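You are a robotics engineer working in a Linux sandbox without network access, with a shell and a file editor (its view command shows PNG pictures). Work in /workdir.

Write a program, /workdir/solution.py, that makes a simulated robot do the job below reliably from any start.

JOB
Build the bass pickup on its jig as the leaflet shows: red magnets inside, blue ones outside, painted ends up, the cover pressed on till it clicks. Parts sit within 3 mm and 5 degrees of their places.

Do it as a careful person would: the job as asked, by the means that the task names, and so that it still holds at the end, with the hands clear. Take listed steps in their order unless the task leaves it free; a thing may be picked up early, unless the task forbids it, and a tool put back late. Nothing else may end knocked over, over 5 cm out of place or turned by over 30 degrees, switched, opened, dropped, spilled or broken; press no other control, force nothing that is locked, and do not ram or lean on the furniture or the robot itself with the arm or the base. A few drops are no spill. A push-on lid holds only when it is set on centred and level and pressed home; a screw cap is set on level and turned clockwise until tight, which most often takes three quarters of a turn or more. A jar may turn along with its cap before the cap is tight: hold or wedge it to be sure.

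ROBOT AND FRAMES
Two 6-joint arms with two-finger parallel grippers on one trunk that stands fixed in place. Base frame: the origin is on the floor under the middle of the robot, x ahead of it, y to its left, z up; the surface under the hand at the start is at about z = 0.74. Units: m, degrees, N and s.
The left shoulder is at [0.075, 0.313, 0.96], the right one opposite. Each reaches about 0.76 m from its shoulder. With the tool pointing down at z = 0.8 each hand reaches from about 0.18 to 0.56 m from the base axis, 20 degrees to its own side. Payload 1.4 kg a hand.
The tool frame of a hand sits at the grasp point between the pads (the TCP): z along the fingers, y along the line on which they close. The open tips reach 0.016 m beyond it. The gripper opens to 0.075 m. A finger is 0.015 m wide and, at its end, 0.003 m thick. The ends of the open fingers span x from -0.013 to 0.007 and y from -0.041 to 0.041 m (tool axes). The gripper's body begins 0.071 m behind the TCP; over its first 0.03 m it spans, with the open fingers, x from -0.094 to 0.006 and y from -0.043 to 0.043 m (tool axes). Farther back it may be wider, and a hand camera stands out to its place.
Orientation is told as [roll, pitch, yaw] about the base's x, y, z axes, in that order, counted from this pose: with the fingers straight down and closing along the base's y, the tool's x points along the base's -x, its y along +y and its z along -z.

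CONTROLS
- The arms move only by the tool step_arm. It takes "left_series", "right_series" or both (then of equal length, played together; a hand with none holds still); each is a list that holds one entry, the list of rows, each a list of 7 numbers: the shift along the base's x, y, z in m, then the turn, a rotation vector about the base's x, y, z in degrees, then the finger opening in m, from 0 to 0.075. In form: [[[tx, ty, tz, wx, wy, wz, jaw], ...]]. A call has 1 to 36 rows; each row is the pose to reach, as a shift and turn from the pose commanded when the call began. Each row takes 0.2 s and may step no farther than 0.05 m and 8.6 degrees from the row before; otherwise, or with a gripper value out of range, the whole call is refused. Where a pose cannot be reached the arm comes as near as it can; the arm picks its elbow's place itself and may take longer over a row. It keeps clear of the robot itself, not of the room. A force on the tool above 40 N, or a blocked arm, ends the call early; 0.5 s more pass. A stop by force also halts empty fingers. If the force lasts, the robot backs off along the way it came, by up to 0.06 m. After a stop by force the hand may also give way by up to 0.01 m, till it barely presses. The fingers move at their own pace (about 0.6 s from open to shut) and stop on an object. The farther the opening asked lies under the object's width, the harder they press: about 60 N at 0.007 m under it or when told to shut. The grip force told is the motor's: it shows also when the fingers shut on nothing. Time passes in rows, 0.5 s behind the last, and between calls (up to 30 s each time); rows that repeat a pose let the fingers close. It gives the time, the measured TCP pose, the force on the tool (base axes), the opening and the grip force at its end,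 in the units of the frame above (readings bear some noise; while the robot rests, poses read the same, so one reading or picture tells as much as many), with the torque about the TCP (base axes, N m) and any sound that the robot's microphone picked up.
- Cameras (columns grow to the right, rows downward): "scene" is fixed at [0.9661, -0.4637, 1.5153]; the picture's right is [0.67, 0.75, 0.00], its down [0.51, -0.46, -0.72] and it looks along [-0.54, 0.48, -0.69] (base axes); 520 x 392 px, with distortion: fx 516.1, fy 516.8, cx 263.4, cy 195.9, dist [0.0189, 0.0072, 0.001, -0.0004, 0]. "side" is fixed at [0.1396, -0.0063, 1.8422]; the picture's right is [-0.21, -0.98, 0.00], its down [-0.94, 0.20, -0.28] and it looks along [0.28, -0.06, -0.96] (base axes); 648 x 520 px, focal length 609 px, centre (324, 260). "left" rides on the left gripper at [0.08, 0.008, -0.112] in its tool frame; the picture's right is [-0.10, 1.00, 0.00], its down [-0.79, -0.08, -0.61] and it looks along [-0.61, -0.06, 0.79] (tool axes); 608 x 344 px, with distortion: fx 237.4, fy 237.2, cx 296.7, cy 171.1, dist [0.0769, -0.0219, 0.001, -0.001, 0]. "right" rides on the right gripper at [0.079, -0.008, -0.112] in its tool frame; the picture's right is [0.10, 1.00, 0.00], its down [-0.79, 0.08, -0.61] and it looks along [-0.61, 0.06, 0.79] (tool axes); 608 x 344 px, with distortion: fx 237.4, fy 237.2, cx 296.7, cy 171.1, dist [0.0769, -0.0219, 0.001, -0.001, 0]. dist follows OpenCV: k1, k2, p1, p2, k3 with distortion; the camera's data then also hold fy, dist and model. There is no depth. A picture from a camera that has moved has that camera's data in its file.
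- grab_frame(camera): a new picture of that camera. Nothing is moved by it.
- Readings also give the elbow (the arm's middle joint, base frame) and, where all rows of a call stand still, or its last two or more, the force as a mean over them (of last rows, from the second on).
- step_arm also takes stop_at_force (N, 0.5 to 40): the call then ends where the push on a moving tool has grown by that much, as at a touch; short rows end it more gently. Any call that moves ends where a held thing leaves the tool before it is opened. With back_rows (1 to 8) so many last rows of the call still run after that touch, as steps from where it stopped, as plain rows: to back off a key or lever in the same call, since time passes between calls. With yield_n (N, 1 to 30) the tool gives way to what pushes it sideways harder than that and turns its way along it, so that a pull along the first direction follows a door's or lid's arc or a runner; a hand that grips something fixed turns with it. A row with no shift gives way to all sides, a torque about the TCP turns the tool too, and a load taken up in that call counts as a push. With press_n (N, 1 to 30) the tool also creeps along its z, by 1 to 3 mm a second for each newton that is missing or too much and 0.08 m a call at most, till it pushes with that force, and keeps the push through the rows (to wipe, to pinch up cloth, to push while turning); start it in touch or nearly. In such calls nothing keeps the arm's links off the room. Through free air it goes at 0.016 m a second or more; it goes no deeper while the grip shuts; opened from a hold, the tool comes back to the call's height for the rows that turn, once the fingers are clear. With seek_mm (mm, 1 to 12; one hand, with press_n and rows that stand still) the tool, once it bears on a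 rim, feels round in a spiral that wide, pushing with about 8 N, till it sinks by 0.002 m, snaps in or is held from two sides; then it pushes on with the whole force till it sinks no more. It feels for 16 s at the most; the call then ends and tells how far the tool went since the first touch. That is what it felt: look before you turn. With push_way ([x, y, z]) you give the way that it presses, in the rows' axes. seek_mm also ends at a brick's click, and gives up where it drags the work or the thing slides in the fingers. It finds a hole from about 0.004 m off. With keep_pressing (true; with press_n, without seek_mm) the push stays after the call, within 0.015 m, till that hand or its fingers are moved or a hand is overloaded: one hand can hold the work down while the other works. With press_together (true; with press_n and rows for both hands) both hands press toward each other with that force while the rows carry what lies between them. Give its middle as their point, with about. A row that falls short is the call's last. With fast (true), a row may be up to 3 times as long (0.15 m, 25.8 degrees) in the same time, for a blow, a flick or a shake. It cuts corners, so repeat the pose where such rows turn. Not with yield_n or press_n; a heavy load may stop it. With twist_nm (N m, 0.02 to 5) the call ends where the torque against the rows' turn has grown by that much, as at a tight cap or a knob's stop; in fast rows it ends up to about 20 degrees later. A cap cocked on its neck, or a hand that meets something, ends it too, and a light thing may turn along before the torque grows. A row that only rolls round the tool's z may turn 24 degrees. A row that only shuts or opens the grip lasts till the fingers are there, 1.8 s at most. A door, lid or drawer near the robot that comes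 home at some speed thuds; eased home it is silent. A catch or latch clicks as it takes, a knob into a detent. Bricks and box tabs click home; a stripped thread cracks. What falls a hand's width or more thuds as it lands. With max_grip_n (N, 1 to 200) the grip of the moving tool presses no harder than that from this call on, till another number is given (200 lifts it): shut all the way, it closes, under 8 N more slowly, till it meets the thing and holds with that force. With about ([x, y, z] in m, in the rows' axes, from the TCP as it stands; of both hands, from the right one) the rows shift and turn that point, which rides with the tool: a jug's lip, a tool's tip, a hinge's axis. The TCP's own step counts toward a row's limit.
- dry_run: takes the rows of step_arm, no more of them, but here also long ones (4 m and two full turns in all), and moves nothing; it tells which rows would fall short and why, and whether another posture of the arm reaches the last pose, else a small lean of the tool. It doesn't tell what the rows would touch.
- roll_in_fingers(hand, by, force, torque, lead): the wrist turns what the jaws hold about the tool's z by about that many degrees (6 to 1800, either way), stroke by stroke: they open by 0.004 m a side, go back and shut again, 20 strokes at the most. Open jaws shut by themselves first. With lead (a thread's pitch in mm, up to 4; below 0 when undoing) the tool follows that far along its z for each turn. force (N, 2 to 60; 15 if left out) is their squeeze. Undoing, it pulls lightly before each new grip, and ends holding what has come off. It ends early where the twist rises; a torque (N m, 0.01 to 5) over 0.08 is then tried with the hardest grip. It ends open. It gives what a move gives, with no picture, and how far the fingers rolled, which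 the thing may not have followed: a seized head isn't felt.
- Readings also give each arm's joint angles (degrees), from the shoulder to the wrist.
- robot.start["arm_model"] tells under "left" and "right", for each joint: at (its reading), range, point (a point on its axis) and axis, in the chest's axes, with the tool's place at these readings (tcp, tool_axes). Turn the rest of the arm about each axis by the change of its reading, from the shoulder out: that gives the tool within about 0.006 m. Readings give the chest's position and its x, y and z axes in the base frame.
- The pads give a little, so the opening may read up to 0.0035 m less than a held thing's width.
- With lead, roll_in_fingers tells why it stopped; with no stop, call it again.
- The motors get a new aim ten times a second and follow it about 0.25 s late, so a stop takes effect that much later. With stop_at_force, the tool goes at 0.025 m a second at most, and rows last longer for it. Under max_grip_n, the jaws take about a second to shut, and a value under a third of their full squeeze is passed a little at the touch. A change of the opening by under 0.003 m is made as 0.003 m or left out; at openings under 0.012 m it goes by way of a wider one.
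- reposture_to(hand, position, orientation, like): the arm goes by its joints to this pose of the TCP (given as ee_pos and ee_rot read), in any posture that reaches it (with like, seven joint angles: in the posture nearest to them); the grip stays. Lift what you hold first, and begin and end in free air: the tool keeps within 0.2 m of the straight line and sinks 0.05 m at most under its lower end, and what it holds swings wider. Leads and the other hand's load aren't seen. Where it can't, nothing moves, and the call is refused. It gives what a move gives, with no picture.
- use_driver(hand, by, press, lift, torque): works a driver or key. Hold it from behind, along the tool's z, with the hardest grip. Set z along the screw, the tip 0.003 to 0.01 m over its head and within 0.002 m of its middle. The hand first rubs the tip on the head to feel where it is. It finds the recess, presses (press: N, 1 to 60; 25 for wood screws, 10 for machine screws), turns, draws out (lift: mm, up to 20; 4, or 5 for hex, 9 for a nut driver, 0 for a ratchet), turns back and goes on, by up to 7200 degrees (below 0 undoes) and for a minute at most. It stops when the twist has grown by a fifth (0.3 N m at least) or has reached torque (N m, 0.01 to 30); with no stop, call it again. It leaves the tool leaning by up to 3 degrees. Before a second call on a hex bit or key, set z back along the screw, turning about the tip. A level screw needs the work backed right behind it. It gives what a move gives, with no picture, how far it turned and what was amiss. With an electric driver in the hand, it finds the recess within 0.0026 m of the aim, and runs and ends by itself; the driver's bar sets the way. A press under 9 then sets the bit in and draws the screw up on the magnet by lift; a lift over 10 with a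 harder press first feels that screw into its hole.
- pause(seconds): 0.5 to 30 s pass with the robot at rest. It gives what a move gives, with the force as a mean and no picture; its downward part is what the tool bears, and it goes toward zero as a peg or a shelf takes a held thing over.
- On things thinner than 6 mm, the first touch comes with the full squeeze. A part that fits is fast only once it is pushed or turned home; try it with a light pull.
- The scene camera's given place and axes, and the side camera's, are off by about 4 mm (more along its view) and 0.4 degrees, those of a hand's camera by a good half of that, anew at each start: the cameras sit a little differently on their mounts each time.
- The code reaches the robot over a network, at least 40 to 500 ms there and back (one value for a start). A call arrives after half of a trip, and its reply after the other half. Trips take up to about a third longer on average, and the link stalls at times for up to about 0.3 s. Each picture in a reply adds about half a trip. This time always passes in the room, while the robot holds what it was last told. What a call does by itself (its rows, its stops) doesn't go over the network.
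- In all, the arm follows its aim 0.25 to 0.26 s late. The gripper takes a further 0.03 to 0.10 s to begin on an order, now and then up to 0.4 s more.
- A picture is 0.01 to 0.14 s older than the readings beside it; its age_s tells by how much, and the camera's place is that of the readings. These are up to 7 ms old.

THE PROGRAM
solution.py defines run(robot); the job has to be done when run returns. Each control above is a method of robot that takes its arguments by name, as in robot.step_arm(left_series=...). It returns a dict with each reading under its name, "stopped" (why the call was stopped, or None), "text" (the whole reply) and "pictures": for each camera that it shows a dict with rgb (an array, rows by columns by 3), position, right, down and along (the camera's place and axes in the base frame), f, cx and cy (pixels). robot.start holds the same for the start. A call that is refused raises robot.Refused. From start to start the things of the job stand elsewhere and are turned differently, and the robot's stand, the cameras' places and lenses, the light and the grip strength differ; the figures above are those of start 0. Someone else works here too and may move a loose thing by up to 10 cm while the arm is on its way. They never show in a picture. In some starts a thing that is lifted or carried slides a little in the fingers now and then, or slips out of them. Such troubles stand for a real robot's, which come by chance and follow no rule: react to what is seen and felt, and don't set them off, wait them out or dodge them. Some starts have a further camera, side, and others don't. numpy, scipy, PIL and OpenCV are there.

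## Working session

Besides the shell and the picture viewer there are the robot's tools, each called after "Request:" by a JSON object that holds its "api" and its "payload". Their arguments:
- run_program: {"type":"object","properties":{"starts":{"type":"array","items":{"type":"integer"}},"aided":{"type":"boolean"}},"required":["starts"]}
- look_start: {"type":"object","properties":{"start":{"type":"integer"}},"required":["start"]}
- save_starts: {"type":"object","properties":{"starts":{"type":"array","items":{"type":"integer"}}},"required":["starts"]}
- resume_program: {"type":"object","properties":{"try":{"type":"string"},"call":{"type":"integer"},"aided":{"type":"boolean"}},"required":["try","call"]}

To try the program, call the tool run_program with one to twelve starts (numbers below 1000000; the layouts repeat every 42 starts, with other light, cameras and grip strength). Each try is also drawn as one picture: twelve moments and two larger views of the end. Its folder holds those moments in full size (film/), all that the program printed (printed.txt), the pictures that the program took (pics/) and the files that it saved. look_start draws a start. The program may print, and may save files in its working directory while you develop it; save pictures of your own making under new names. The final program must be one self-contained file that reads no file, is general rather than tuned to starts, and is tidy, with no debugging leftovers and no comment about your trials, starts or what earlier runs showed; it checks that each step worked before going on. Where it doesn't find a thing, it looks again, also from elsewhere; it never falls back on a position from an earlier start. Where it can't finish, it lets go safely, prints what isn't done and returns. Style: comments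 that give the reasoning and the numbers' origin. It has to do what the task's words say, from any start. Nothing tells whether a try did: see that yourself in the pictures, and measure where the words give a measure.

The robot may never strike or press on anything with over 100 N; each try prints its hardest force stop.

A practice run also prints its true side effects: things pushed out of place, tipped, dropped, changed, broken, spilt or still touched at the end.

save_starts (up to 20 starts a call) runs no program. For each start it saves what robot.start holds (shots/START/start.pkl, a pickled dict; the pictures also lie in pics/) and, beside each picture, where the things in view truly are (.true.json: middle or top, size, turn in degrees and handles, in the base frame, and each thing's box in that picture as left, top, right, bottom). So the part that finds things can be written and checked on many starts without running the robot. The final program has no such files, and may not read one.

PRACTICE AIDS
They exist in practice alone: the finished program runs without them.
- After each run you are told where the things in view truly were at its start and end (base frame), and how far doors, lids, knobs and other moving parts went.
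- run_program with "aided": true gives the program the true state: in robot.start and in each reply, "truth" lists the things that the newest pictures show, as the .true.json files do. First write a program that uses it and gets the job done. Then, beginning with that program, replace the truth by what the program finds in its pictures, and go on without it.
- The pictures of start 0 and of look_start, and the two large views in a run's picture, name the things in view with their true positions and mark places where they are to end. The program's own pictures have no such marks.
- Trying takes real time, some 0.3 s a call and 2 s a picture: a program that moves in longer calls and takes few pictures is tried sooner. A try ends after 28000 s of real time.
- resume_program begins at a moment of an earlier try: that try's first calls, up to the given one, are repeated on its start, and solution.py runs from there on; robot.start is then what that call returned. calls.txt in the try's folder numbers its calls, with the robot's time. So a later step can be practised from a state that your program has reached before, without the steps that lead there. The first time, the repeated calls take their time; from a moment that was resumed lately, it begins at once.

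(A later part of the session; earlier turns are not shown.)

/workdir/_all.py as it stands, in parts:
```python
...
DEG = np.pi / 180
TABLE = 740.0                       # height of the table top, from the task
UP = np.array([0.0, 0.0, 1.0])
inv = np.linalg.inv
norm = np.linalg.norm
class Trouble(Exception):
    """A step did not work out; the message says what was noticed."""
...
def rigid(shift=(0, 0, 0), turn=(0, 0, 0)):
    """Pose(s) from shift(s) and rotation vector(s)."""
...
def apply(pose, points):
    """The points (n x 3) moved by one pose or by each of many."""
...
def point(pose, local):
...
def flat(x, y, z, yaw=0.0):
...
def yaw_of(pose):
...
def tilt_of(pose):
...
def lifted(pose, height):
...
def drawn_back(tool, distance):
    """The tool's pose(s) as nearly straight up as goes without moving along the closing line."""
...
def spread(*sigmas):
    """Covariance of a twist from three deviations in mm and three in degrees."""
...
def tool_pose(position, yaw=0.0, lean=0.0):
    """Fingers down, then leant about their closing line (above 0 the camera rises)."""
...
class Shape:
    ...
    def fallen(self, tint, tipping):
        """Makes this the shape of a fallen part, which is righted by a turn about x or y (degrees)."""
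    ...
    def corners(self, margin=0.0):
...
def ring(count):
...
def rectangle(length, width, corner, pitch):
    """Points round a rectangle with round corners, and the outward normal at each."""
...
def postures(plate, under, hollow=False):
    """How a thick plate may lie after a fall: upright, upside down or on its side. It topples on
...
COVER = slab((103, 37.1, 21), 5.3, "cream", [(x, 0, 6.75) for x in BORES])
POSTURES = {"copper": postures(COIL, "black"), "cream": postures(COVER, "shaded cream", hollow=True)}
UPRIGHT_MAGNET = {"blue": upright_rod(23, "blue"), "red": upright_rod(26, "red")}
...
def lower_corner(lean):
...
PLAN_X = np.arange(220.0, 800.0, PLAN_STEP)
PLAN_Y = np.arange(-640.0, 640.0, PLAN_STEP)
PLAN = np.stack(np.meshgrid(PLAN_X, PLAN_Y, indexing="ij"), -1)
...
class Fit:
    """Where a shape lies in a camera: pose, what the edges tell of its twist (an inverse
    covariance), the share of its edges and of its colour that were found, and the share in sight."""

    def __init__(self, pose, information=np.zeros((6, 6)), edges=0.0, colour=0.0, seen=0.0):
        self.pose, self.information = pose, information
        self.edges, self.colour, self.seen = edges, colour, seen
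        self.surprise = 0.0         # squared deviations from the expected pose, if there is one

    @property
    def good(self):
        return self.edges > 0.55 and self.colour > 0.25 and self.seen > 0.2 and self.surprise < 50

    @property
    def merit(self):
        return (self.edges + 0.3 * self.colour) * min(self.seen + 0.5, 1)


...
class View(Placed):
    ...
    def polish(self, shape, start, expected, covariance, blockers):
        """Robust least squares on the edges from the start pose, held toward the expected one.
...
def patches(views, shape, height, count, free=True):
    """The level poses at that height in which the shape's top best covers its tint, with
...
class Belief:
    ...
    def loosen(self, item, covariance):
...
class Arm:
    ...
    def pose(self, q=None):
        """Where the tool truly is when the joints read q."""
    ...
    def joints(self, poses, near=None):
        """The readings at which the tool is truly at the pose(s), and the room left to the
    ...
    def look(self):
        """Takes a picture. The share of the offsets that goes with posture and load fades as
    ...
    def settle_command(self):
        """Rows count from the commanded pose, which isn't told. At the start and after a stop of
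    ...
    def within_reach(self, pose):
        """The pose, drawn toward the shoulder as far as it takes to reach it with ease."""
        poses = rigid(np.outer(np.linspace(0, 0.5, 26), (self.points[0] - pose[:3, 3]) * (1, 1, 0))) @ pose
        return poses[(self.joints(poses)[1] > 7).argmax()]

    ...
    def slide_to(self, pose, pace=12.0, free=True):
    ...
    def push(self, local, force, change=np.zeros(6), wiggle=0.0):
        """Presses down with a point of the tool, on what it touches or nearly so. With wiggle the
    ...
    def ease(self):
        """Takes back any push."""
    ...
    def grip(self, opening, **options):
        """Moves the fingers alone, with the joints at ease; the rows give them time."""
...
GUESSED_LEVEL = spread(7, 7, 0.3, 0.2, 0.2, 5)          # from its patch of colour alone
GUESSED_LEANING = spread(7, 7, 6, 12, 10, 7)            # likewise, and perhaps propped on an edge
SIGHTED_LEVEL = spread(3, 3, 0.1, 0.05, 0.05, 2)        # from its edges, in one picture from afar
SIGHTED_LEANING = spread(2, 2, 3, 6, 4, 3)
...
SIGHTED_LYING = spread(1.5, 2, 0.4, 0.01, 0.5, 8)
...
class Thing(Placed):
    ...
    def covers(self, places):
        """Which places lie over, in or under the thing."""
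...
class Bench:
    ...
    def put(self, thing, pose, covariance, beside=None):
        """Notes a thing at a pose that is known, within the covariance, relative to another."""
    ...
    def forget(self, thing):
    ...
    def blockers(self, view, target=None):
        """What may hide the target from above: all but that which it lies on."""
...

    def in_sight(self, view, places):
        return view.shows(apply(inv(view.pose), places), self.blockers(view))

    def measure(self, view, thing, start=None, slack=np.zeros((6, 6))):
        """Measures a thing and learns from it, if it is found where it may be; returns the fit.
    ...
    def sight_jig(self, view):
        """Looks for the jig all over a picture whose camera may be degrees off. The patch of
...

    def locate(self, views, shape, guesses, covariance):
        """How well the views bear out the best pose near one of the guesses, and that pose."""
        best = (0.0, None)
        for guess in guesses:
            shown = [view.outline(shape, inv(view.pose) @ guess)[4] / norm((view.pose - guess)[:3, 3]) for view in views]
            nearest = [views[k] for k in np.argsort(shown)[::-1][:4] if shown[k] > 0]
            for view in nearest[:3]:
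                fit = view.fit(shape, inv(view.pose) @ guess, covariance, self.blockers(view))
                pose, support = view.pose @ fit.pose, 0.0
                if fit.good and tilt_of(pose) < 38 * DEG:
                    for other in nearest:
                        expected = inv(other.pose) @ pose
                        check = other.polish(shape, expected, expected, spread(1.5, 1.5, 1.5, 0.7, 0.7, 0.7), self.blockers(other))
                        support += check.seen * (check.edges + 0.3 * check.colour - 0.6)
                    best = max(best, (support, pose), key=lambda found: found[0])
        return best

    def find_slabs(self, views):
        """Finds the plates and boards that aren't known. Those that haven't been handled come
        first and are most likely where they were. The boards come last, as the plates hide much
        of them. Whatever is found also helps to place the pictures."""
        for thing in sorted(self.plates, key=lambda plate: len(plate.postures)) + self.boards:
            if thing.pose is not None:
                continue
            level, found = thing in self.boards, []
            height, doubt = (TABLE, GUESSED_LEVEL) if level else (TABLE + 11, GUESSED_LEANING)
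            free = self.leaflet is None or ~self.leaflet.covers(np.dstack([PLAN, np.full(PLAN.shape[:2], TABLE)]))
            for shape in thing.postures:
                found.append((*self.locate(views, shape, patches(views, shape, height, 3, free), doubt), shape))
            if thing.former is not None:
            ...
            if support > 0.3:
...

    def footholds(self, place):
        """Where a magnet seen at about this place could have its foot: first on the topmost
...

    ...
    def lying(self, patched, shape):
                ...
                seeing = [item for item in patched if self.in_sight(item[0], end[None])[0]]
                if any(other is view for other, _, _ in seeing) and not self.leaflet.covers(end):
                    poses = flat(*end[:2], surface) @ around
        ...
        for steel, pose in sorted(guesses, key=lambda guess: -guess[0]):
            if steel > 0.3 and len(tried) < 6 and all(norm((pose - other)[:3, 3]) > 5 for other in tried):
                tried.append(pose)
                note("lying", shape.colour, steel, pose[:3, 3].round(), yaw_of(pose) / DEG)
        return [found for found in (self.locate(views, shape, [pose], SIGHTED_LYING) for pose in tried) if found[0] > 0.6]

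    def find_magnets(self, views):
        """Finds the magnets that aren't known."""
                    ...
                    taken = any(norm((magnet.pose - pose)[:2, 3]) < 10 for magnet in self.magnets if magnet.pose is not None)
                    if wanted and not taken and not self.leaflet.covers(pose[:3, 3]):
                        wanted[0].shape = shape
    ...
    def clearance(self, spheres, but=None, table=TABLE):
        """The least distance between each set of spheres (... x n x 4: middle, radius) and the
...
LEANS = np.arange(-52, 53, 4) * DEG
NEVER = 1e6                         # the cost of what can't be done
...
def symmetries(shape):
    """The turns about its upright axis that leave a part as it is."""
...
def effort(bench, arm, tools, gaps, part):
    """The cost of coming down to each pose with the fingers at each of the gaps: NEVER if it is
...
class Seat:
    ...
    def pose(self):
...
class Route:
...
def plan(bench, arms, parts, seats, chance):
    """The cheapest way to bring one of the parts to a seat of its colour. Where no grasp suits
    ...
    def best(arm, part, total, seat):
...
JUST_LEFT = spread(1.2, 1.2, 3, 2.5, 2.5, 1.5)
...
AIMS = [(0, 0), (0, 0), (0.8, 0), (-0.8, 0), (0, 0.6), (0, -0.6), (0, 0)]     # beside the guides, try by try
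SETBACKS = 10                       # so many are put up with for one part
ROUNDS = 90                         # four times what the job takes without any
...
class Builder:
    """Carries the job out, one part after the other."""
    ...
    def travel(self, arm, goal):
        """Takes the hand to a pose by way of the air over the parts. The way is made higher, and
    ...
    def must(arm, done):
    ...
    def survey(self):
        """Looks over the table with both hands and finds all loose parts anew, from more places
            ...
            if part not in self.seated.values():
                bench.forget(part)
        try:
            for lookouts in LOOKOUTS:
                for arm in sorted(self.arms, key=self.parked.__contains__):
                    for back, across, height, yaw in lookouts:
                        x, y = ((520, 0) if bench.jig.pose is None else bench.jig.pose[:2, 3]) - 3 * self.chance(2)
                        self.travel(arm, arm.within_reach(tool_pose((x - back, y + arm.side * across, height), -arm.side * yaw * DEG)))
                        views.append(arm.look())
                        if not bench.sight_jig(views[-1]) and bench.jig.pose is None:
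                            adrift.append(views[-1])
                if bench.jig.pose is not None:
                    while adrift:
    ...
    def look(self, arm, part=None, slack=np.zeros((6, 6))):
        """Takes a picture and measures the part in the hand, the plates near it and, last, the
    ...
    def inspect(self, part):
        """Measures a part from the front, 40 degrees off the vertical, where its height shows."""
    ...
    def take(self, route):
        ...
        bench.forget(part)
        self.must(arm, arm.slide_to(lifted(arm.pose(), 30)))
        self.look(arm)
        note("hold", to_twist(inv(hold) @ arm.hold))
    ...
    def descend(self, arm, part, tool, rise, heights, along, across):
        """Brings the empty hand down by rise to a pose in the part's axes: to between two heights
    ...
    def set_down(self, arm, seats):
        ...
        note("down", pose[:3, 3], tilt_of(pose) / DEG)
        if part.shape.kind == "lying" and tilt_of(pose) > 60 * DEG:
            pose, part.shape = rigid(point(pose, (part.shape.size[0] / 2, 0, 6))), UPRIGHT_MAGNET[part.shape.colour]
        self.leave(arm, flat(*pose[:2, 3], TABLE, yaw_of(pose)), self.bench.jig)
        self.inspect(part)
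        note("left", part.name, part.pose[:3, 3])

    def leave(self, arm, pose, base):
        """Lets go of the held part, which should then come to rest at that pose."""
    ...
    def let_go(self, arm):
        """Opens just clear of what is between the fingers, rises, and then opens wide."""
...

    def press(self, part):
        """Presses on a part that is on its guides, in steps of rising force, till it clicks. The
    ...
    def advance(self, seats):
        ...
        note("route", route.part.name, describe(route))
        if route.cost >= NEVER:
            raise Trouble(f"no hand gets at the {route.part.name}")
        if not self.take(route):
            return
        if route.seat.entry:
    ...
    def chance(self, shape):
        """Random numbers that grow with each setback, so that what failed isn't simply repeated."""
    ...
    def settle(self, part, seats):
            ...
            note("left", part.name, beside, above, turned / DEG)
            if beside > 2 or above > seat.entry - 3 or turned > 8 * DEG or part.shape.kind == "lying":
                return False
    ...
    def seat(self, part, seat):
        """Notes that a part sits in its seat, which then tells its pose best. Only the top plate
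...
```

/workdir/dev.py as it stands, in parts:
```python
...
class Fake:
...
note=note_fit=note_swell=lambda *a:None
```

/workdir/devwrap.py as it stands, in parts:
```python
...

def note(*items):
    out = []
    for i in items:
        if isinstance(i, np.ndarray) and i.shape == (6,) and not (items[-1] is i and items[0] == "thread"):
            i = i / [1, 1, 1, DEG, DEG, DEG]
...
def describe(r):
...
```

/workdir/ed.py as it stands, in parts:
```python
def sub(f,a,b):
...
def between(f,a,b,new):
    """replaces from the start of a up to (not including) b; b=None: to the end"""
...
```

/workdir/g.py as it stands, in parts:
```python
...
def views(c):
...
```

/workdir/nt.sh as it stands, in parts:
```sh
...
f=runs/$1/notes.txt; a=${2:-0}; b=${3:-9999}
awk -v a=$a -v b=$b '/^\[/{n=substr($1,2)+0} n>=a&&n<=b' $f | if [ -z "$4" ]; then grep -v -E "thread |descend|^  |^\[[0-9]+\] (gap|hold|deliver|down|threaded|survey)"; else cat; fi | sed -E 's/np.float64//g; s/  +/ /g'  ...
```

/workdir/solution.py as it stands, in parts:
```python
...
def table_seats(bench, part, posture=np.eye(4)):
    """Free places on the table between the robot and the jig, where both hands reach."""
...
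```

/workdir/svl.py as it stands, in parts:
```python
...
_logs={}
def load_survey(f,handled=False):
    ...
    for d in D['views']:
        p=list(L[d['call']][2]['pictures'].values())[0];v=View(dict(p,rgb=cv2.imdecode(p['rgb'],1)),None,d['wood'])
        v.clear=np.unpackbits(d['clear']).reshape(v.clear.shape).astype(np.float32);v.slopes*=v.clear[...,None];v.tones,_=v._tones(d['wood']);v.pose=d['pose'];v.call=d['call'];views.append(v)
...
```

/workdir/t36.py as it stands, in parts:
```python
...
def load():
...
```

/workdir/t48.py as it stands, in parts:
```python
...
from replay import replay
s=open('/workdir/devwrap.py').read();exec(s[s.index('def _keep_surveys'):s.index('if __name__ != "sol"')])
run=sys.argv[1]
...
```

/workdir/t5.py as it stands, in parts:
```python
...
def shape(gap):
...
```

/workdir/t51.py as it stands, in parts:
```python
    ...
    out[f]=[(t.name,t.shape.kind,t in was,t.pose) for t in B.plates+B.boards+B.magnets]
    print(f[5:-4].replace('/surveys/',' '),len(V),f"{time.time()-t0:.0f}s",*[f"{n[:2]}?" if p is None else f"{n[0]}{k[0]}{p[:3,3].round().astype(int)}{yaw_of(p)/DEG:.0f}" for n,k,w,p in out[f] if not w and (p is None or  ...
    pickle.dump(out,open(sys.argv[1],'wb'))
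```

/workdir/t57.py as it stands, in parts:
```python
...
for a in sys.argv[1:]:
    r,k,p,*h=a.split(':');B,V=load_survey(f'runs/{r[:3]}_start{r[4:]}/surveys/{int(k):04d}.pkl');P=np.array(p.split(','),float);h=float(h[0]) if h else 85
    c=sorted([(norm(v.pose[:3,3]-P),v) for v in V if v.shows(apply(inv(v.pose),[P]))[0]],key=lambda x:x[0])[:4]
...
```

```bash
cd /workdir && cat > p3.py <<'E'
from ed import *
sub('4','if steel > 0.3 and len(tried) < 6','if steel > 0.4 and len(tried) < 6')
sub('4','if any(other is view for other, _, _ in seeing) and not self.leaflet.covers(end):','if any(other is view for other, _, _ in seeing) and self.on_table(end):')
sub('4','if wanted and not taken and not self.leaflet.covers(pose[:3, 3]):','if wanted and not taken and self.on_table(pose[:3, 3]):')
sub('4','''            free = self.leaflet is None or ~self.leaflet.covers(np.dstack([PLAN, np.full(PLAN.shape[:2], TABLE)]))
''','''            free = self.on_table(np.dstack([PLAN, np.full(PLAN.shape[:2], TABLE)]))
''')
sub('4','''    def in_sight(self, view''','''    def on_table(self, places):
        """Which places are on the part of the table that is searched, and not behind the leaflet's
        face, whose drawings show the same parts."""
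        inside = (places[..., 0] < PLAN_X[-1]) & (np.abs(places[..., 1]) < PLAN_Y[-1])
        return inside if self.leaflet is None else inside & ~self.leaflet.covers(places)

    def in_sight(self, view''')
sub('3','''        """The pose, drawn toward the shoulder as far as it takes to reach it with ease."""''','''        """The pose, drawn toward the shoulder as far as it takes to reach it with ease, or else best."""''')
sub('3','return poses[(self.joints(poses)[1] > 7).argmax()]','return poses[np.minimum(self.joints(poses)[1], 7).argmax()]')
sub('6','''                        self.travel(arm, arm.within_reach(tool_pose((x - back, y + arm.side * across, height), -arm.side * yaw * DEG)))
                        views.append(arm.look())
                        if not bench.sight_jig(views[-1]) and bench.jig.pose is None:
                            adrift.append(views[-1])
''','''                        lookout = arm.within_reach(tool_pose((x - back, y + arm.side * across, height), -arm.side * yaw * DEG))
                        if arm.joints(lookout)[1] > 0:
                            self.travel(arm, lookout)
                            views.append(arm.look())
                            if not bench.sight_jig(views[-1]) and bench.jig.pose is None:
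                                adrift.append(views[-1])
''')
sub('6','''        bench.forget(part)
        self.must(arm, arm.slide_to(lifted(arm.pose(), 30)))
''','''        bench.forget(part)
        part.postures = POSTURES.get(part.shape.colour, part.postures)
        self.must(arm, arm.slide_to(lifted(arm.pose(), 30)))
''')
sub('6','''        if part.shape.kind == "lying" and tilt_of(pose) > 60 * DEG:
            pose, part.shape = rigid(point(pose, (part.shape.size[0] / 2, 0, 6))), UPRIGHT_MAGNET[part.shape.colour]
        self.leave(arm, flat(*pose[:2, 3], TABLE, yaw_of(pose)), self.bench.jig)
        self.inspect(part)
        note("left", part.name, part.pose[:3, 3])
''','''        if tilt_of(pose) > 20 * DEG:        # it falls over, and has to be looked for
            self.let_go(arm)
            self.survey()
        else:
            self.leave(arm, flat(*pose[:2, 3], TABLE, yaw_of(pose)), self.bench.jig)
            self.inspect(part)
            note("left", part.name, part.pose[:3, 3])
''')
sub('6','''        self.must(arm, arm.slide_to(lifted(arm.pose(), 30)))
        self.must(arm, arm.grip(75))''','''        self.must(arm, arm.slide_to(drawn_back(arm.pose(), 30)))
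        self.must(arm, arm.grip(75))''')
between('6','    def press(self, part):','    @property\n    def snapped','''    # -- pressing on a part

    def touch(self, part):
        """Sets a hand's fingertips on a part: to either side of the row of magnets or, on the
        cover, beyond its ends. Returns the arm and the corner of the fingertips that touches."""
        (_, width, height), corners, ways = part.shape.size, lower_corner(LEANS), []
        for arm, (yaw, gap) in product(self.arms, [(0, max(width - 13, 0))] + [(90 * DEG, 75)] * (part.shape is COVER)):
            tools = symmetries(part.shape)[:, None] @ [tool_pose(height * UP, yaw, lean) @ rigid(-tip) for lean, tip in zip(LEANS, corners)]
            costs = effort(self.bench, arm, lifted(part.pose @ tools, 1), [gap], part) + (LEANS / (15 * DEG)) ** 2 + yaw + self.chance(1)
            turn, lean = np.unravel_index(costs.argmin(), costs.shape)
            ways.append((costs.min(), arm, gap, tools[turn, lean], corners[lean]))
        cost, arm, gap, tool, corner = min(ways, key=lambda way: way[0])
        note("press", arm.name, gap, tilt_of(tool) / DEG - 180, cost)
        if cost >= NEVER:
            raise Trouble(f"no hand can press on the {part.name}")
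        arm.opening = gap
        self.travel(arm, lifted(part.pose @ tool, 40))
        self.look(arm, part)
        self.descend(arm, part, tool, 16, (-3, 0.6), 4, 2)
        return arm, corner

    def release(self, arm, part):
        arm.settle_command()
        arm.ease()
        self.let_go(arm)
        self.bench.belief.loosen(part, JUST_LEFT)

    def press(self, part):
        """Presses on a part that is on its guides, in steps of rising force, till it clicks."""
        arm, corner = self.touch(part)
        for force in (4, 10, 15, 20, 24, 28, 32, 35, 38) if part.shape is COVER else (4, 8):
            if self.snapped or not arm.push(corner, force, wiggle=2 * (force < 9)):
                break
            note("pushed", force, arm.reply[arm.name + "_wrist_force"], arm.swell, point(inv(part.pose) @ arm.pose(), corner))
        self.release(arm, part)

    def drag(self, part):
        """Draws a part that no hand can grip some way into the open, under the fingertips."""
        (length, width, _), ways = part.shape.size, ring(16)
        outline = apply(part.pose, rectangle(length - 4, width - 4, 0, 8)[0] + 3 * UP)
        moved = outline + np.multiply.outer(np.linspace(0.2, 1, 5) * DRAG, ways)[:, :, None]
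        spare = self.bench.clearance(np.concatenate([moved, 0 * moved[..., :1]], -1), part, table=0)
        # A step counts only if those before it are free too. Toward the robot is the more open.
        gains = np.cumprod(spare > 0, 0) * (np.minimum(spare, 15) + 5 - 4 * ways[:, 0])
        way = ways[(gains.sum(0) + 3 * self.chance(len(ways))).argmax()]
        arm, corner = self.touch(part)
        start = arm.pose()
        note("drag", part.name, way, gains.sum(0).round())
        for distance in np.linspace(0, DRAG + 10, 5):       # the soft joints leave it 10 mm short
            if not arm.push(corner, 4, arm.joints(rigid(distance * way) @ start)[0] - arm.q):
                break
            note("dragged", (arm.pose() - start)[:3, 3])
        self.release(arm, part)

''')
sub('6','''        if route.cost >= NEVER:
            raise Trouble(f"no hand gets at the {route.part.name}")''','''        if route.cost >= NEVER:
            if route.part.shape.kind != "upright":
                self.drag(route.part)
            raise Trouble(f"no hand could grip the {route.part.name} where it lay")''')
sub('6','or turned > 8 * DEG or part.shape.kind == "lying":','or turned > 8 * DEG or part.shape.tipping is not None:')
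sub('6','''SETBACKS = 10 ''','''DRAG = 25.0                         # mm, room for a finger and its play beside a part
SETBACKS = 10 ''')
E
python p3.py && cat > t59.py <<'E'
"""slabs found in the surveys after falls, and the route that follows"""
from svl import *
import dev,t26
dev.note=lambda *a:print('    ',*a) if a[0]=='slabs' and len(a[2])>2 else None
for f in sys.argv[1:]:
    r,k,name=f.split(':');f=f'runs/{r[:3]}_start{r[4:]}/surveys/{int(k):04d}.pkl';B,V=load_survey(f);t0=time.time()
    part=[p for p in B.plates if p.name.startswith(name)][0];part.postures=POSTURES.get(part.shape.colour,part.postures)
    B.find_slabs(V);B.find_magnets(V)
    print(f,part.name,part.shape.size,part.shape.tint,None if part.pose is None else (part.pose[:3,3].round(),round(yaw_of(part.pose)/DEG),round(tilt_of(part.pose)/DEG)),f"{time.time()-t0:.0f}s")
    if part.pose is None:continue
    import svl
    b=Builder(Fake(dict(svl._logs[f.split('/')[1]][0][2],pictures={c:dict(p,rgb=cv2.imdecode(p['rgb'],1)) for c,p in svl._logs[f.split('/')[1]][0][2]['pictures'].items()})))
    for seats in b.steps.values():
        for s in seats:
            for g in s.guides:g.base=B.jig if g.base is b.bench.jig else B.plates[b.bench.plates.index(g.base)]
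    t0=time.time();R=plan(B,b.arms,[part],b.steps[part.name],lambda sh:0);print('  ',t26.describe(R),R.seat.pose[:3,3].round(),round(tilt_of(R.seat.pose)/DEG),f"{time.time()-t0:.0f}s")
E
timeout 570 python t59.py 035_60:182:coil 035_44:635:cover 027_22:1042:cover 035_42:121:coil 035_58:1167:top 2>&1 | sed 's/np.float64//g;s/array//g'
```

```text
     slabs coil [((0.15), ([711., 204., 745.])), ((1.61), ([529., 203., 750.])), ((0.6), ([513., 391., 739.])), (0.0, None)]
runs/035_start60/surveys/0182.pkl coil [94.6  29.25 14.  ] black (([532., 204., 747.]), -42, 0) 10s
   l11.1 l-40 x-37 z7.0 REST [350.  60. 789.] 112 33s
     slabs cover [((0.33), ([478.,  45., 756.])), ((0.82), ([478.,  45., 761.])), ((2.48), ([481.,  41., 744.])), (0.0, None)]
runs/035_start44/surveys/0635.pkl cover [103.   21.   37.1] cream (([482.,  44., 745.]), -127, 6) 6s
   l0.2 l-0 x-10 z26.1 REST [390.   0. 748.] 50 26s
     slabs cover [(0.0, None), ((2.53), ([476., 158., 737.])), (0.0, None), (0.0, None)]
runs/027_start22/surveys/1042.pkl cover [103.   37.1  21. ] shaded cream (([476., 158., 738.]), -129, 1) 6s
   l5.2 l-44 x-18 z10.0 REST [430.  60. 796.] 112 12s
     slabs coil [((2.31), ([537., -16., 758.])), ((1.02), ([509., 200., 751.])), ((1.11), ([531.,  -5., 764.])), ((2.86), ([535., -15., 761.]))]
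runs/035_start42/surveys/0121.pkl coil [94.6  29.25 14.  ] copper (([536., -18., 760.]), -90, 16) 9s
   r99.0 l-20 x-10 z3.0 [512.  -5. 761.] 0 7s
runs/035_start58/surveys/1167.pkl top plate [96. 30.  4.] black (([513.,  54., 740.]), -91, 0) 7s
   l99.0 l-0 x-10 z-2.0 [451.  44. 775.] 0 24s
```

```bash
cd /workdir && cat > p4.py <<'E'
from ed import *
between('4','    def locate(self, views','    def footholds','''    def locate(self, views, shape, guess, covariance):
        """The poses near a guess that the nearest views find, each with how well they bear it out."""
        shown = [view.outline(shape, inv(view.pose) @ guess)[4] / norm((view.pose - guess)[:3, 3]) for view in views]
        nearest, found = [views[k] for k in np.argsort(shown)[::-1][:4] if shown[k] > 0], []
        for view in nearest[:3]:
            fit = view.fit(shape, inv(view.pose) @ guess, covariance, self.blockers(view))
            pose, support = view.pose @ fit.pose, 0.0
            if fit.good and tilt_of(pose) < 38 * DEG:       # beyond that it would have toppled
                for other in nearest:
                    expected = inv(other.pose) @ pose
                    check = other.polish(shape, expected, expected, spread(1.5, 1.5, 1.5, 0.7, 0.7, 0.7), self.blockers(other))
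                    support += check.seen * (check.edges + 0.3 * check.colour - 0.6)
                found.append((support, pose))
        return found

    def find_slabs(self, views):
        """Finds the plates and boards that aren't known. Those that can't have fallen over come
        first, and all are most likely where they were. The boards come last, as the plates hide
        much of them. Whatever is found also helps to place the pictures."""
        free = self.on_table(np.dstack([PLAN, np.full(PLAN.shape[:2], TABLE)]))
        for thing in sorted(self.plates, key=lambda plate: len(plate.postures)) + self.boards:
            if thing.pose is not None:
                continue
            level = thing in self.boards
            height, doubt = (TABLE, GUESSED_LEVEL) if level else (TABLE + 11, GUESSED_LEANING)
            guesses = [(1.0, shape, guess) for shape in thing.postures for guess in patches(views, shape, height, 3, free)]
            guesses += [(1.25, thing.shape, thing.former)] * (thing.former is not None)
            known = [plate for plate in self.plates if plate.pose is not None]
            found = [(favour * support, shape, pose) for favour, shape, guess in guesses for support, pose in self.locate(views, shape, guess, doubt)
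                     if support > 0.3 and not any(plate.shape.tint == shape.tint and plate.covers(pose[:3, 3]) for plate in known)]
            note("slabs", thing.name, [(round(s, 2), thing.postures.index(h), p[:3, 3].round()) for s, h, p in found])
            if found:
                _, thing.shape, pose = max(found, key=lambda item: item[0])
                self.put(thing, flat(*pose[:2, 3], TABLE, yaw_of(pose)) if level else pose, SIGHTED_LEVEL if level else SIGHTED_LEANING, self.jig)
                for view in views:
                    self.measure(view, thing)

''')
sub('4','return [found for found in (self.locate(views, shape, [pose], SIGHTED_LYING) for pose in tried) if found[0] > 0.6]',
 'return [(support, pose) for guess in tried for support, pose in self.locate(views, shape, guess, SIGHTED_LYING) if support > 0.6]')
sub('devwrap.py','''def note(*items):
    out = []''','''def note(*items):
    if items[0] == "slabs" and max([f[1] for f in items[2]], default=0) == 0:
        return
    out = []''')
E
python p4.py; sed -i 's/and len(a\[2\])>2/and a[1]==part.name/' t59.py; timeout 570 python t59.py 035_60:182:coil 035_60:168:coil 035_44:635:cover 027_22:1042:cover 035_42:121:coil 2>&1 | sed 's/np.float64//g;s/array//g'
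```

```text
     slabs coil [((1.59), 1, ([531., 205., 748.])), ((1.61), 1, ([530., 200., 749.])), ((1.61), 1, ([529., 203., 750.])), ((1.0), 1, ([523., 221., 742.])), ((0.6), 1, ([524., 208., 756.])), ((1.32), 1, ([528., 205., 751.])), ((0.6), 2, ([513., 391., 739.]))]
runs/035_start60/surveys/0182.pkl coil [94.6  29.25 14.  ] black (([532., 204., 747.]), -42, 0) 10s
   l11.1 l-40 x-37 z7.0 REST [350.  60. 789.] 112 34s
     slabs coil []
runs/035_start60/surveys/0168.pkl coil [94.6  29.25 14.  ] copper None 10s
     slabs cover [((0.33), 0, ([478.,  45., 756.])), ((0.59), 1, ([473.,  47., 766.])), ((0.82), 1, ([478.,  45., 761.])), ((0.54), 1, ([ 666., -196.,  750.])), ((0.36), 1, ([ 655., -203.,  759.])), ((0.49), 1, ([ 658., -195.,  757.])), ((2.44), 2, ([482.,  42., 744.])), ((2.35), 2, ([480.,  43., 746.])), ((2.42), 2, ([483.,  45., 746.])), ((2.48), 2, ([482.,  42., 743.])), ((2.34), 2, ([479.,  41., 748.])), ((2.25), 2, ([482.,  47., 747.])), ((2.48), 2, ([481.,  41., 744.])), ((2.43), 2, ([483.,  45., 745.])), ((2.31), 2, ([478.,  39., 750.]))]
runs/035_start44/surveys/0635.pkl cover [103.   21.   37.1] cream (([482.,  44., 745.]), -127, 6) 7s
   l0.2 l-0 x-10 z26.1 REST [390.   0. 748.] 50 27s
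     slabs cover [((2.53), 1, ([476., 158., 737.])), ((2.5), 1, ([474., 159., 740.])), ((2.45), 1, ([475., 158., 740.])), ((0.4), 1, ([674., -51., 752.])), ((1.14), 1, ([648., 233., 736.]))]
runs/027_start22/surveys/1042.pkl cover [103.   37.1  21. ] shaded cream (([476., 158., 738.]), -129, 1) 7s
   l5.2 l-44 x-18 z10.0 REST [430.  60. 796.] 112 13s
     slabs coil [((2.31), 0, ([537., -16., 758.])), ((1.62), 0, ([539., -21., 757.])), ((1.35), 0, ([540., -22., 756.])), ((1.35), 0, ([532., -10., 764.])), ((0.98), 0, ([545.,  -4., 750.])), ((2.0), 0, ([536., -17., 760.])), ((0.88), 0, ([547., -40., 749.])), ((1.46), 0, ([531., -25., 764.])), ((1.75), 0, ([540., -17., 756.])), ((0.88), 2, ([528., -14., 753.])), ((0.82), 2, ([536., -24., 746.])), ((0.92), 2, ([531., -12., 751.])), ((1.11), 2, ([531.,  -5., 764.])), ((0.92), 2, ([529.,  -9., 753.])), ((0.89), 2, ([542., -15., 740.])), ((0.92), 2, ([536., -21., 746.])), ((0.83), 2, ([535., -24., 746.])), ((0.96), 2, ([529., -22., 746.])), ((2.48), 0, ([534., -21., 761.])), ((2.86), 0, ([535., -16., 761.])), ((2.86), 0, ([535., -15., 761.]))]
runs/035_start42/surveys/0121.pkl coil [94.6  29.25 14.  ] copper (([536., -18., 760.]), -90, 16) 9s
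   r99.0 l-20 x-10 z3.0 [512.  -5. 761.] 0 9s
```

```bash
cd /workdir && sed -i 's/and a\[1\]==part.name/and a[1] in (part.name,"top plate")/' t59.py; timeout 570 python t59.py 035_60:168:coil 2>&1 | sed 's/np.float64//g;s/array//g'; python - <<'E'
from svl import *
B,V=load_survey('runs/035_start60/surveys/0168.pkl');print([(t.name,None if t.former is None else t.former[:3,3].round()) for t in B.plates])
S=POSTURES['copper'][1]
for g in patches(V,S,TABLE+11,5):print(g[:3,3],yaw_of(g)/DEG,[(round(s,2),p[:3,3].round()) for s,p in B.locate(V,S,g,GUESSED_LEANING)])
E
```

```text
     slabs top plate [((1.33), 0, ([534., 202., 757.])), ((1.25), 0, ([538., 205., 750.])), ((1.49), 0, ([533., 205., 755.])), ((1.48), 0, ([ 507., -148.,  747.])), ((1.55), 0, ([ 504., -148.,  750.])), ((0.73), 0, ([ 507., -143.,  747.])), ((0.94), 0, ([522., 220., 753.])), ((1.36), 0, ([534., 204., 755.])), ((1.54), 0, ([537., 204., 753.])), ((1.67), 0, ([531., 203., 759.])), ((1.86), 0, ([533., 204., 756.]))]
     slabs coil []
runs/035_start60/surveys/0168.pkl coil [94.6  29.25 14.  ] copper None 9s
[('baseplate', array([535., 127., 755.])), ('coil', array([ 483., -235.,  752.])), ('top plate', array([532., 204., 759.])), ('cover', array([425., 247., 739.]))]
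[528. 198. 751.] -45.00000000000001 [(np.float64(1.65), array([531., 204., 748.])), (np.float64(1.65), array([530., 203., 749.])), (np.float64(1.62), array([530., 200., 750.]))]
[510. 214. 751.] -45.00000000000001 [(np.float64(0.92), array([521., 217., 744.])), (np.float64(0.63), array([522., 207., 758.])), (np.float64(1.54), array([528., 203., 751.]))]
[ 742. -308.  751.] -89.99999999999999 []
[ 496. -146.  751.] -172.5 [(np.float64(1.78), array([ 502., -148.,  743.])), (np.float64(0.77), array([ 500., -144.,  745.])), (np.float64(-0.15), array([ 495., -155.,  751.]))]
[544. 180. 751.] -45.00000000000001 [(np.float64(0.21), array([546., 195., 743.])), (np.float64(1.59), array([529., 198., 751.])), (np.float64(0.97), array([548., 191., 745.]))]
```

```bash
cd /workdir && cat > p5.py <<'E'
from ed import *
between('4','    def find_slabs(self, views','    def footholds','''    def room_for(self, shape, places):
        """Which places are on the table and not taken by a known plate that looks like the shape."""
        free = self.on_table(places)
        for plate in self.plates:
            if plate.pose is not None and plate.shape.tint == shape.tint:
                free &= ~plate.covers(places)
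        return free

    def find_slabs(self, views):
        """Finds the plates and boards that aren't known. Those that can't have fallen over come
        first, and all are most likely where they were. The boards come last, as the plates hide
        much of them. Whatever is found also helps to place the pictures."""
        cells = np.dstack([PLAN, np.full(PLAN.shape[:2], TABLE)])
        for thing in sorted(self.plates, key=lambda plate: len(plate.postures)) + self.boards:
            if thing.pose is not None:
                continue
            level = thing in self.boards
            height, doubt = (TABLE, GUESSED_LEVEL) if level else (TABLE + 11, GUESSED_LEANING)
            guesses = [(1.0, shape, guess) for shape in thing.postures for guess in patches(views, shape, height, 3, self.room_for(shape, cells))]
            guesses += [(1.5, thing.shape, thing.former)] * (thing.former is not None)
            found = [(favour * support, shape, pose) for favour, shape, guess in guesses for support, pose in self.locate(views, shape, guess, doubt)
                     if support > 0.3 and self.room_for(shape, apply(pose, shape.corners(-8))).all()]
            note("slabs", thing.name, [(round(s, 2), thing.postures.index(h), p[:3, 3].round()) for s, h, p in found])
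            if found:
                _, thing.shape, pose = max(found, key=lambda item: item[0])
                self.put(thing, flat(*pose[:2, 3], TABLE, yaw_of(pose)) if level else pose, SIGHTED_LEVEL if level else SIGHTED_LEANING, self.jig)
                for view in views:
                    self.measure(view, thing)

''')
E
python p5.py;  timeout 570 python t59.py 035_60:168:coil 035_60:182:coil 027_22:1042:cover 2>&1 | sed 's/np.float64//g;s/array//g' | cut -c1-400
```

```text
     slabs top plate [((1.33), 0, ([534., 202., 757.])), ((1.25), 0, ([538., 205., 750.])), ((1.49), 0, ([533., 205., 755.])), ((1.48), 0, ([ 507., -148.,  747.])), ((1.55), 0, ([ 504., -148.,  750.])), ((0.73), 0, ([ 507., -143.,  747.])), ((0.94), 0, ([522., 220., 753.])), ((1.36), 0, ([534., 204., 755.])), ((1.85), 0, ([537., 204., 753.])), ((2.0), 0, ([531., 203., 759.])), ((2.23), 0, ([533., 
     slabs coil [((1.78), 1, ([ 502., -148.,  743.])), ((0.76), 1, ([ 500., -145.,  744.]))]
runs/035_start60/surveys/0168.pkl coil [94.6  29.25 14.  ] black (([ 503., -147.,  740.]), -178, 1) 10s
   r10.6 l-40 x-37 z3.0 REST [350. -60. 789.] 112 32s
     slabs top plate [((1.08), 0, ([539., 205., 751.])), ((1.29), 0, ([534., 203., 757.])), ((1.38), 0, ([534., 207., 755.])), ((1.41), 0, ([ 508., -147.,  747.])), ((1.17), 0, ([ 506., -144.,  750.])), ((1.17), 0, ([ 508., -150.,  747.])), ((0.41), 0, ([525., 223., 749.])), ((1.39), 0, ([534., 207., 754.])), ((1.62), 0, ([ 508., -147.,  747.])), ((2.03), 0, ([ 505., -144.,  750.])), ((1.75), 0, (
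     slabs coil [((1.59), 1, ([531., 205., 748.])), ((1.61), 1, ([530., 200., 749.])), ((1.61), 1, ([529., 203., 750.])), ((1.0), 1, ([523., 221., 742.])), ((0.6), 1, ([524., 208., 756.])), ((1.32), 1, ([528., 205., 751.])), ((0.6), 2, ([513., 391., 739.]))]
runs/035_start60/surveys/0182.pkl coil [94.6  29.25 14.  ] black (([532., 204., 747.]), -42, 0) 10s
   l11.1 l-40 x-37 z7.0 REST [350.  60. 789.] 112 33s
     slabs cover [((2.53), 1, ([476., 158., 737.])), ((2.5), 1, ([474., 159., 740.])), ((2.45), 1, ([475., 158., 740.])), ((1.14), 1, ([648., 233., 736.]))]
runs/027_start22/surveys/1042.pkl cover [103.   37.1  21. ] shaded cream (([476., 158., 738.]), -129, 1) 6s
   l5.2 l-44 x-18 z10.0 REST [430.  60. 796.] 112 12s
```

```bash
cd /workdir && cat > p6.py <<'E'
from ed import *
sub('4','''                     if support > 0.3 and self.room_for(shape, apply(pose, shape.corners(-8))).all()]''',
'''                     if support > (0.3 if shape.tipping is None else 1.3) and self.room_for(shape, apply(pose, shape.corners(-8))).all()]''')
E
python p6.py; cat > e6.py <<'E'


# experiment: the coil and cover are first overturned, and parts are dragged, to practise the recovery
_todo = {"copper": (0, 112), "cream": (0, 112) if int(_time.time()) % 2 else (72, 0)}
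_goals, _set_down, _advance = goals, Builder.set_down, Builder.advance
def goals(bench, part, seats):
    turn = _todo.get(part.shape.colour)
    if turn is None:
        return _goals(bench, part, seats)
    part.shape.fallen(part.shape.tint, turn)
    if turn[0]:
        part.shape.tipping = lifted(part.shape.tipping, 16)
    out = table_seats(bench, part, True)
    part.shape.tipping = None
    return out
def _exp_set_down(self, arm, seats):
    if tilt_of(seats[0].pose) > 0.5 and _todo.pop(arm.load.shape.colour, None):
        note("EXP overturn")
    _set_down(self, arm, seats)
_drag = ["black", "copper"]
def _exp_advance(self, seats):
    c = seats[0].colour
    if c in _drag and c not in _todo:
        _drag.remove(c)
        part = [p for p in self.bench.plates if p.shape.colour == c][0]
        if part.pose is not None:
            before = part.pose
            self.drag(part)
            self.survey()
            note("EXP dragged by", (part.pose - before)[:3, 3])
    _advance(self, seats)
Builder.set_down, Builder.advance = _exp_set_down, _exp_advance
E
cat src/[0-9]*.py devwrap.py e6.py > solution.py; python -m py_compile solution.py
```

```text
(no output)
```

Request:
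{"api": "run_program", "payload": {"starts": [5,11,20]}}

```text
start 5: the program ran to its end; ended at 1971 s after 918 calls; force stops 0; side effects: none; picture: runs/038_start5/film.png
truly, at the start (base frame, m): brass baseplate middle [0.521, 0.178, 0.761], turned 167.0 degrees; copper coil middle [0.379, -0.273, 0.755], turned 38.0 degrees; short magnet middle [0.379, -0.36, 0.746], turned 85.0 degrees; tall magnet middle [0.377, -0.395, 0.753], turned 52.0 degrees; tall magnet middle [0.523, -0.216, 0.753], turned -125.0 degrees; short magnet middle [0.476, -0.41, 0.752], turned 149.0 degrees; top plate middle [0.466, 0.096, 0.759], turned -3.0 degrees; pickup cover middle [0.462, 0.026, 0.76], turned -3.0 degrees; red patch lead middle [0.481, 0.409, 0.743]; pickup jig middle [0.47, -0.1, 0.753], turned -90.0 degrees; red patch plug middle [0.46, 0.285, 0.747], turned -178.0 degrees; magnet board middle [0.47, -0.315, 0.746], turned -90.0 degrees; red patch plug middle [0.5, 0.285, 0.747], turned -178.0 degrees; green patch lead middle [0.56, 0.409, 0.743]; green patch plug middle [0.54, 0.285, 0.747], turned -178.0 degrees; pickup leaflet middle [0.634, -0.1, 0.883], turned -90.0 degrees
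truly, at the end (base frame, m): brass baseplate middle [0.469, -0.1, 0.763], turned 90.0 degrees; copper coil middle [0.469, -0.1, 0.768], turned -90.0 degrees; short magnet middle [0.47, -0.134, 0.781], turned -162.0 degrees; tall magnet middle [0.469, -0.109, 0.774], turned -25.0 degrees; tall magnet middle [0.469, -0.09, 0.774], turned 86.0 degrees; short magnet middle [0.469, -0.071, 0.773], turned 75.0 degrees; top plate middle [0.466, 0.096, 0.759], turned -3.0 degrees; pickup cover middle [0.462, 0.026, 0.76], turned -3.0 degrees; red patch lead middle [0.481, 0.409, 0.743]; yellow patch plug middle [0.46, -0.486, 0.747], turned 2.0 degrees; red patch plug middle [0.46, 0.285, 0.747], turned -178.0 degrees; magnet board middle [0.473, -0.316, 0.746], turned -91.0 degrees; red patch plug middle [0.5, 0.285, 0.747], turned -178.0 degrees; yellow patch plug middle [0.5, -0.486, 0.747], turned 2.0 degrees; green patch plug middle [0.54, 0.285, 0.747], turned -178.0 degrees; blue patch plug middle [0.54, -0.486, 0.747], turned 2.0 degrees
truly, parts that move: middle fret slides from 0 (shut) to 2 (open) mm: 0 at the start, 0 to 0 on the way, 0 at the end
Setback: the right arm stopped short: stopped in row 4 (right hand): the held thing left the tool; the commanded pose is now the measured one
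Setback: the blue magnet is not where it should be
Setback: the left arm stopped short: out of reach
Setback: the left arm stopped short: out of reach
Setback: the left arm stopped short: out of reach
Setback: the left arm stopped short: out of reach
Setback: the blue magnet is not where it was
Setback: the blue magnet is not where it was
Setback: the left arm stopped short: out of reach
Setback: the left arm stopped short: out of reach
Setback: the fingers do not get down to the blue magnet
Not done: magnets, top plate, cover
cpu 519 s, calls 917, t 1971.4

start 11: the program ran to its end; ended at 1268 s after 543 calls; force stops 0; side effects: none; picture: runs/038_start11/film.png
truly, at the start (base frame, m): brass baseplate middle [0.584, 0.295, 0.762], turned 106.0 degrees; copper coil middle [0.608, -0.249, 0.759], turned 15.0 degrees; short magnet middle [0.496, -0.261, 0.752], turned -21.0 degrees; tall magnet middle [0.541, -0.115, 0.753], turned -28.0 degrees; tall magnet middle [0.491, -0.18, 0.753], turned -118.0 degrees; short magnet middle [0.514, -0.107, 0.746], turned 155.0 degrees; top plate middle [0.577, 0.211, 0.759], turned 0.0 degrees; pickup cover middle [0.461, 0.25, 0.75], turned -95.0 degrees; yellow patch plug middle [0.56, -0.386, 0.747], turned 2.0 degrees; yellow patch lead middle [0.58, -0.509, 0.743]; yellow patch plug middle [0.6, -0.386, 0.747], turned 2.0 degrees; red patch plug middle [0.56, 0.385, 0.747], turned -178.0 degrees; red patch lead middle [0.581, 0.509, 0.743]; red patch plug middle [0.6, 0.385, 0.747], turned -178.0 degrees; blue patch plug middle [0.64, -0.386, 0.747], turned 2.0 degrees; magnet board middle [0.57, -0.215, 0.746], turned -90.0 degrees
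truly, at the end (base frame, m): brass baseplate middle [0.57, -0.001, 0.763], turned 90.0 degrees; copper coil middle [0.57, -0.001, 0.768], turned -90.0 degrees; short magnet middle [0.57, 0.028, 0.773], turned 45.0 degrees; tall magnet middle [0.57, 0.009, 0.774], turned 10.0 degrees; tall magnet middle [0.569, -0.011, 0.774], turned -48.0 degrees; short magnet middle [0.57, -0.03, 0.773], turned -180.0 degrees; top plate middle [0.57, -0.001, 0.777], turned -91.0 degrees; pickup cover middle [0.57, -0.001, 0.771], turned 89.0 degrees; red patch plug middle [0.56, 0.385, 0.747], turned -178.0 degrees; yellow patch plug middle [0.56, -0.386, 0.747], turned 2.0 degrees; red patch plug middle [0.6, 0.385, 0.747], turned -178.0 degrees; yellow patch plug middle [0.6, -0.386, 0.747], turned 2.0 degrees; red patch lead middle [0.581, 0.509, 0.743]; yellow patch lead middle [0.58, -0.509, 0.743]; magnet board middle [0.57, -0.215, 0.746], turned -90.0 degrees; plate board middle [0.57, 0.215, 0.748], turned -90.0 degrees
The pickup is built and its cover has clicked.
cpu 320 s, calls 543, t 1267.7

start 20: the program ran to its end; ended at 1332 s after 632 calls; force stops 0; side effects: none; picture: runs/038_start20/film.png
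truly, at the start (base frame, m): brass baseplate middle [0.488, 0.351, 0.757], turned -163.0 degrees; copper coil middle [0.534, -0.182, 0.759], turned 174.0 degrees; short magnet middle [0.546, -0.143, 0.756], turned -90.0 degrees; tall magnet middle [0.497, -0.061, 0.753], turned -127.0 degrees; tall magnet middle [0.49, -0.127, 0.753], turned -57.0 degrees; short magnet middle [0.546, -0.231, 0.756], turned -90.0 degrees; top plate middle [0.576, 0.262, 0.759], turned 0.0 degrees; pickup cover middle [0.576, 0.192, 0.76], turned 0.0 degrees; yellow patch plug middle [0.56, -0.335, 0.747], turned 2.0 degrees; yellow patch lead middle [0.58, -0.459, 0.743]; yellow patch plug middle [0.6, -0.335, 0.747], turned 2.0 degrees; blue patch plug middle [0.64, -0.335, 0.747], turned 2.0 degrees; red patch plug middle [0.56, 0.435, 0.747], turned -178.0 degrees; blue patch lead middle [0.66, -0.459, 0.743]; red patch lead middle [0.58, 0.559, 0.743]; magnet board middle [0.576, -0.165, 0.746], turned -90.0 degrees
truly, at the end (base frame, m): brass baseplate middle [0.569, 0.05, 0.763], turned -90.0 degrees; copper coil middle [0.569, 0.051, 0.768], turned 90.0 degrees; short magnet middle [0.57, 0.021, 0.773], turned -75.0 degrees; tall magnet middle [0.569, 0.061, 0.774], turned -105.0 degrees; tall magnet middle [0.569, 0.041, 0.774], turned -53.0 degrees; short magnet middle [0.569, 0.08, 0.773], turned -135.0 degrees; top plate middle [0.569, 0.05, 0.777], turned -89.0 degrees; pickup cover middle [0.569, 0.05, 0.771], turned -89.0 degrees; yellow patch plug middle [0.56, -0.335, 0.747], turned 2.0 degrees; red patch plug middle [0.56, 0.435, 0.747], turned -178.0 degrees; yellow patch lead middle [0.58, -0.459, 0.743]; yellow patch plug middle [0.6, -0.335, 0.747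], turned 2.0 degrees; plate board middle [0.569, 0.266, 0.748], turned -90.0 degrees; red patch plug middle [0.6, 0.435, 0.747], turned -178.0 degrees; red patch lead middle [0.58, 0.559, 0.743]; blue patch plug middle [0.64, -0.335, 0.747], turned 2.0 degrees
truly, parts that move: middle fret slides from 0 (shut) to 2 (open) mm: 0 at the start, 0 to 0 on the way, 0 at the end
The pickup is built and its cover has clicked.
cpu 284 s, calls 632, t 1332.1
```

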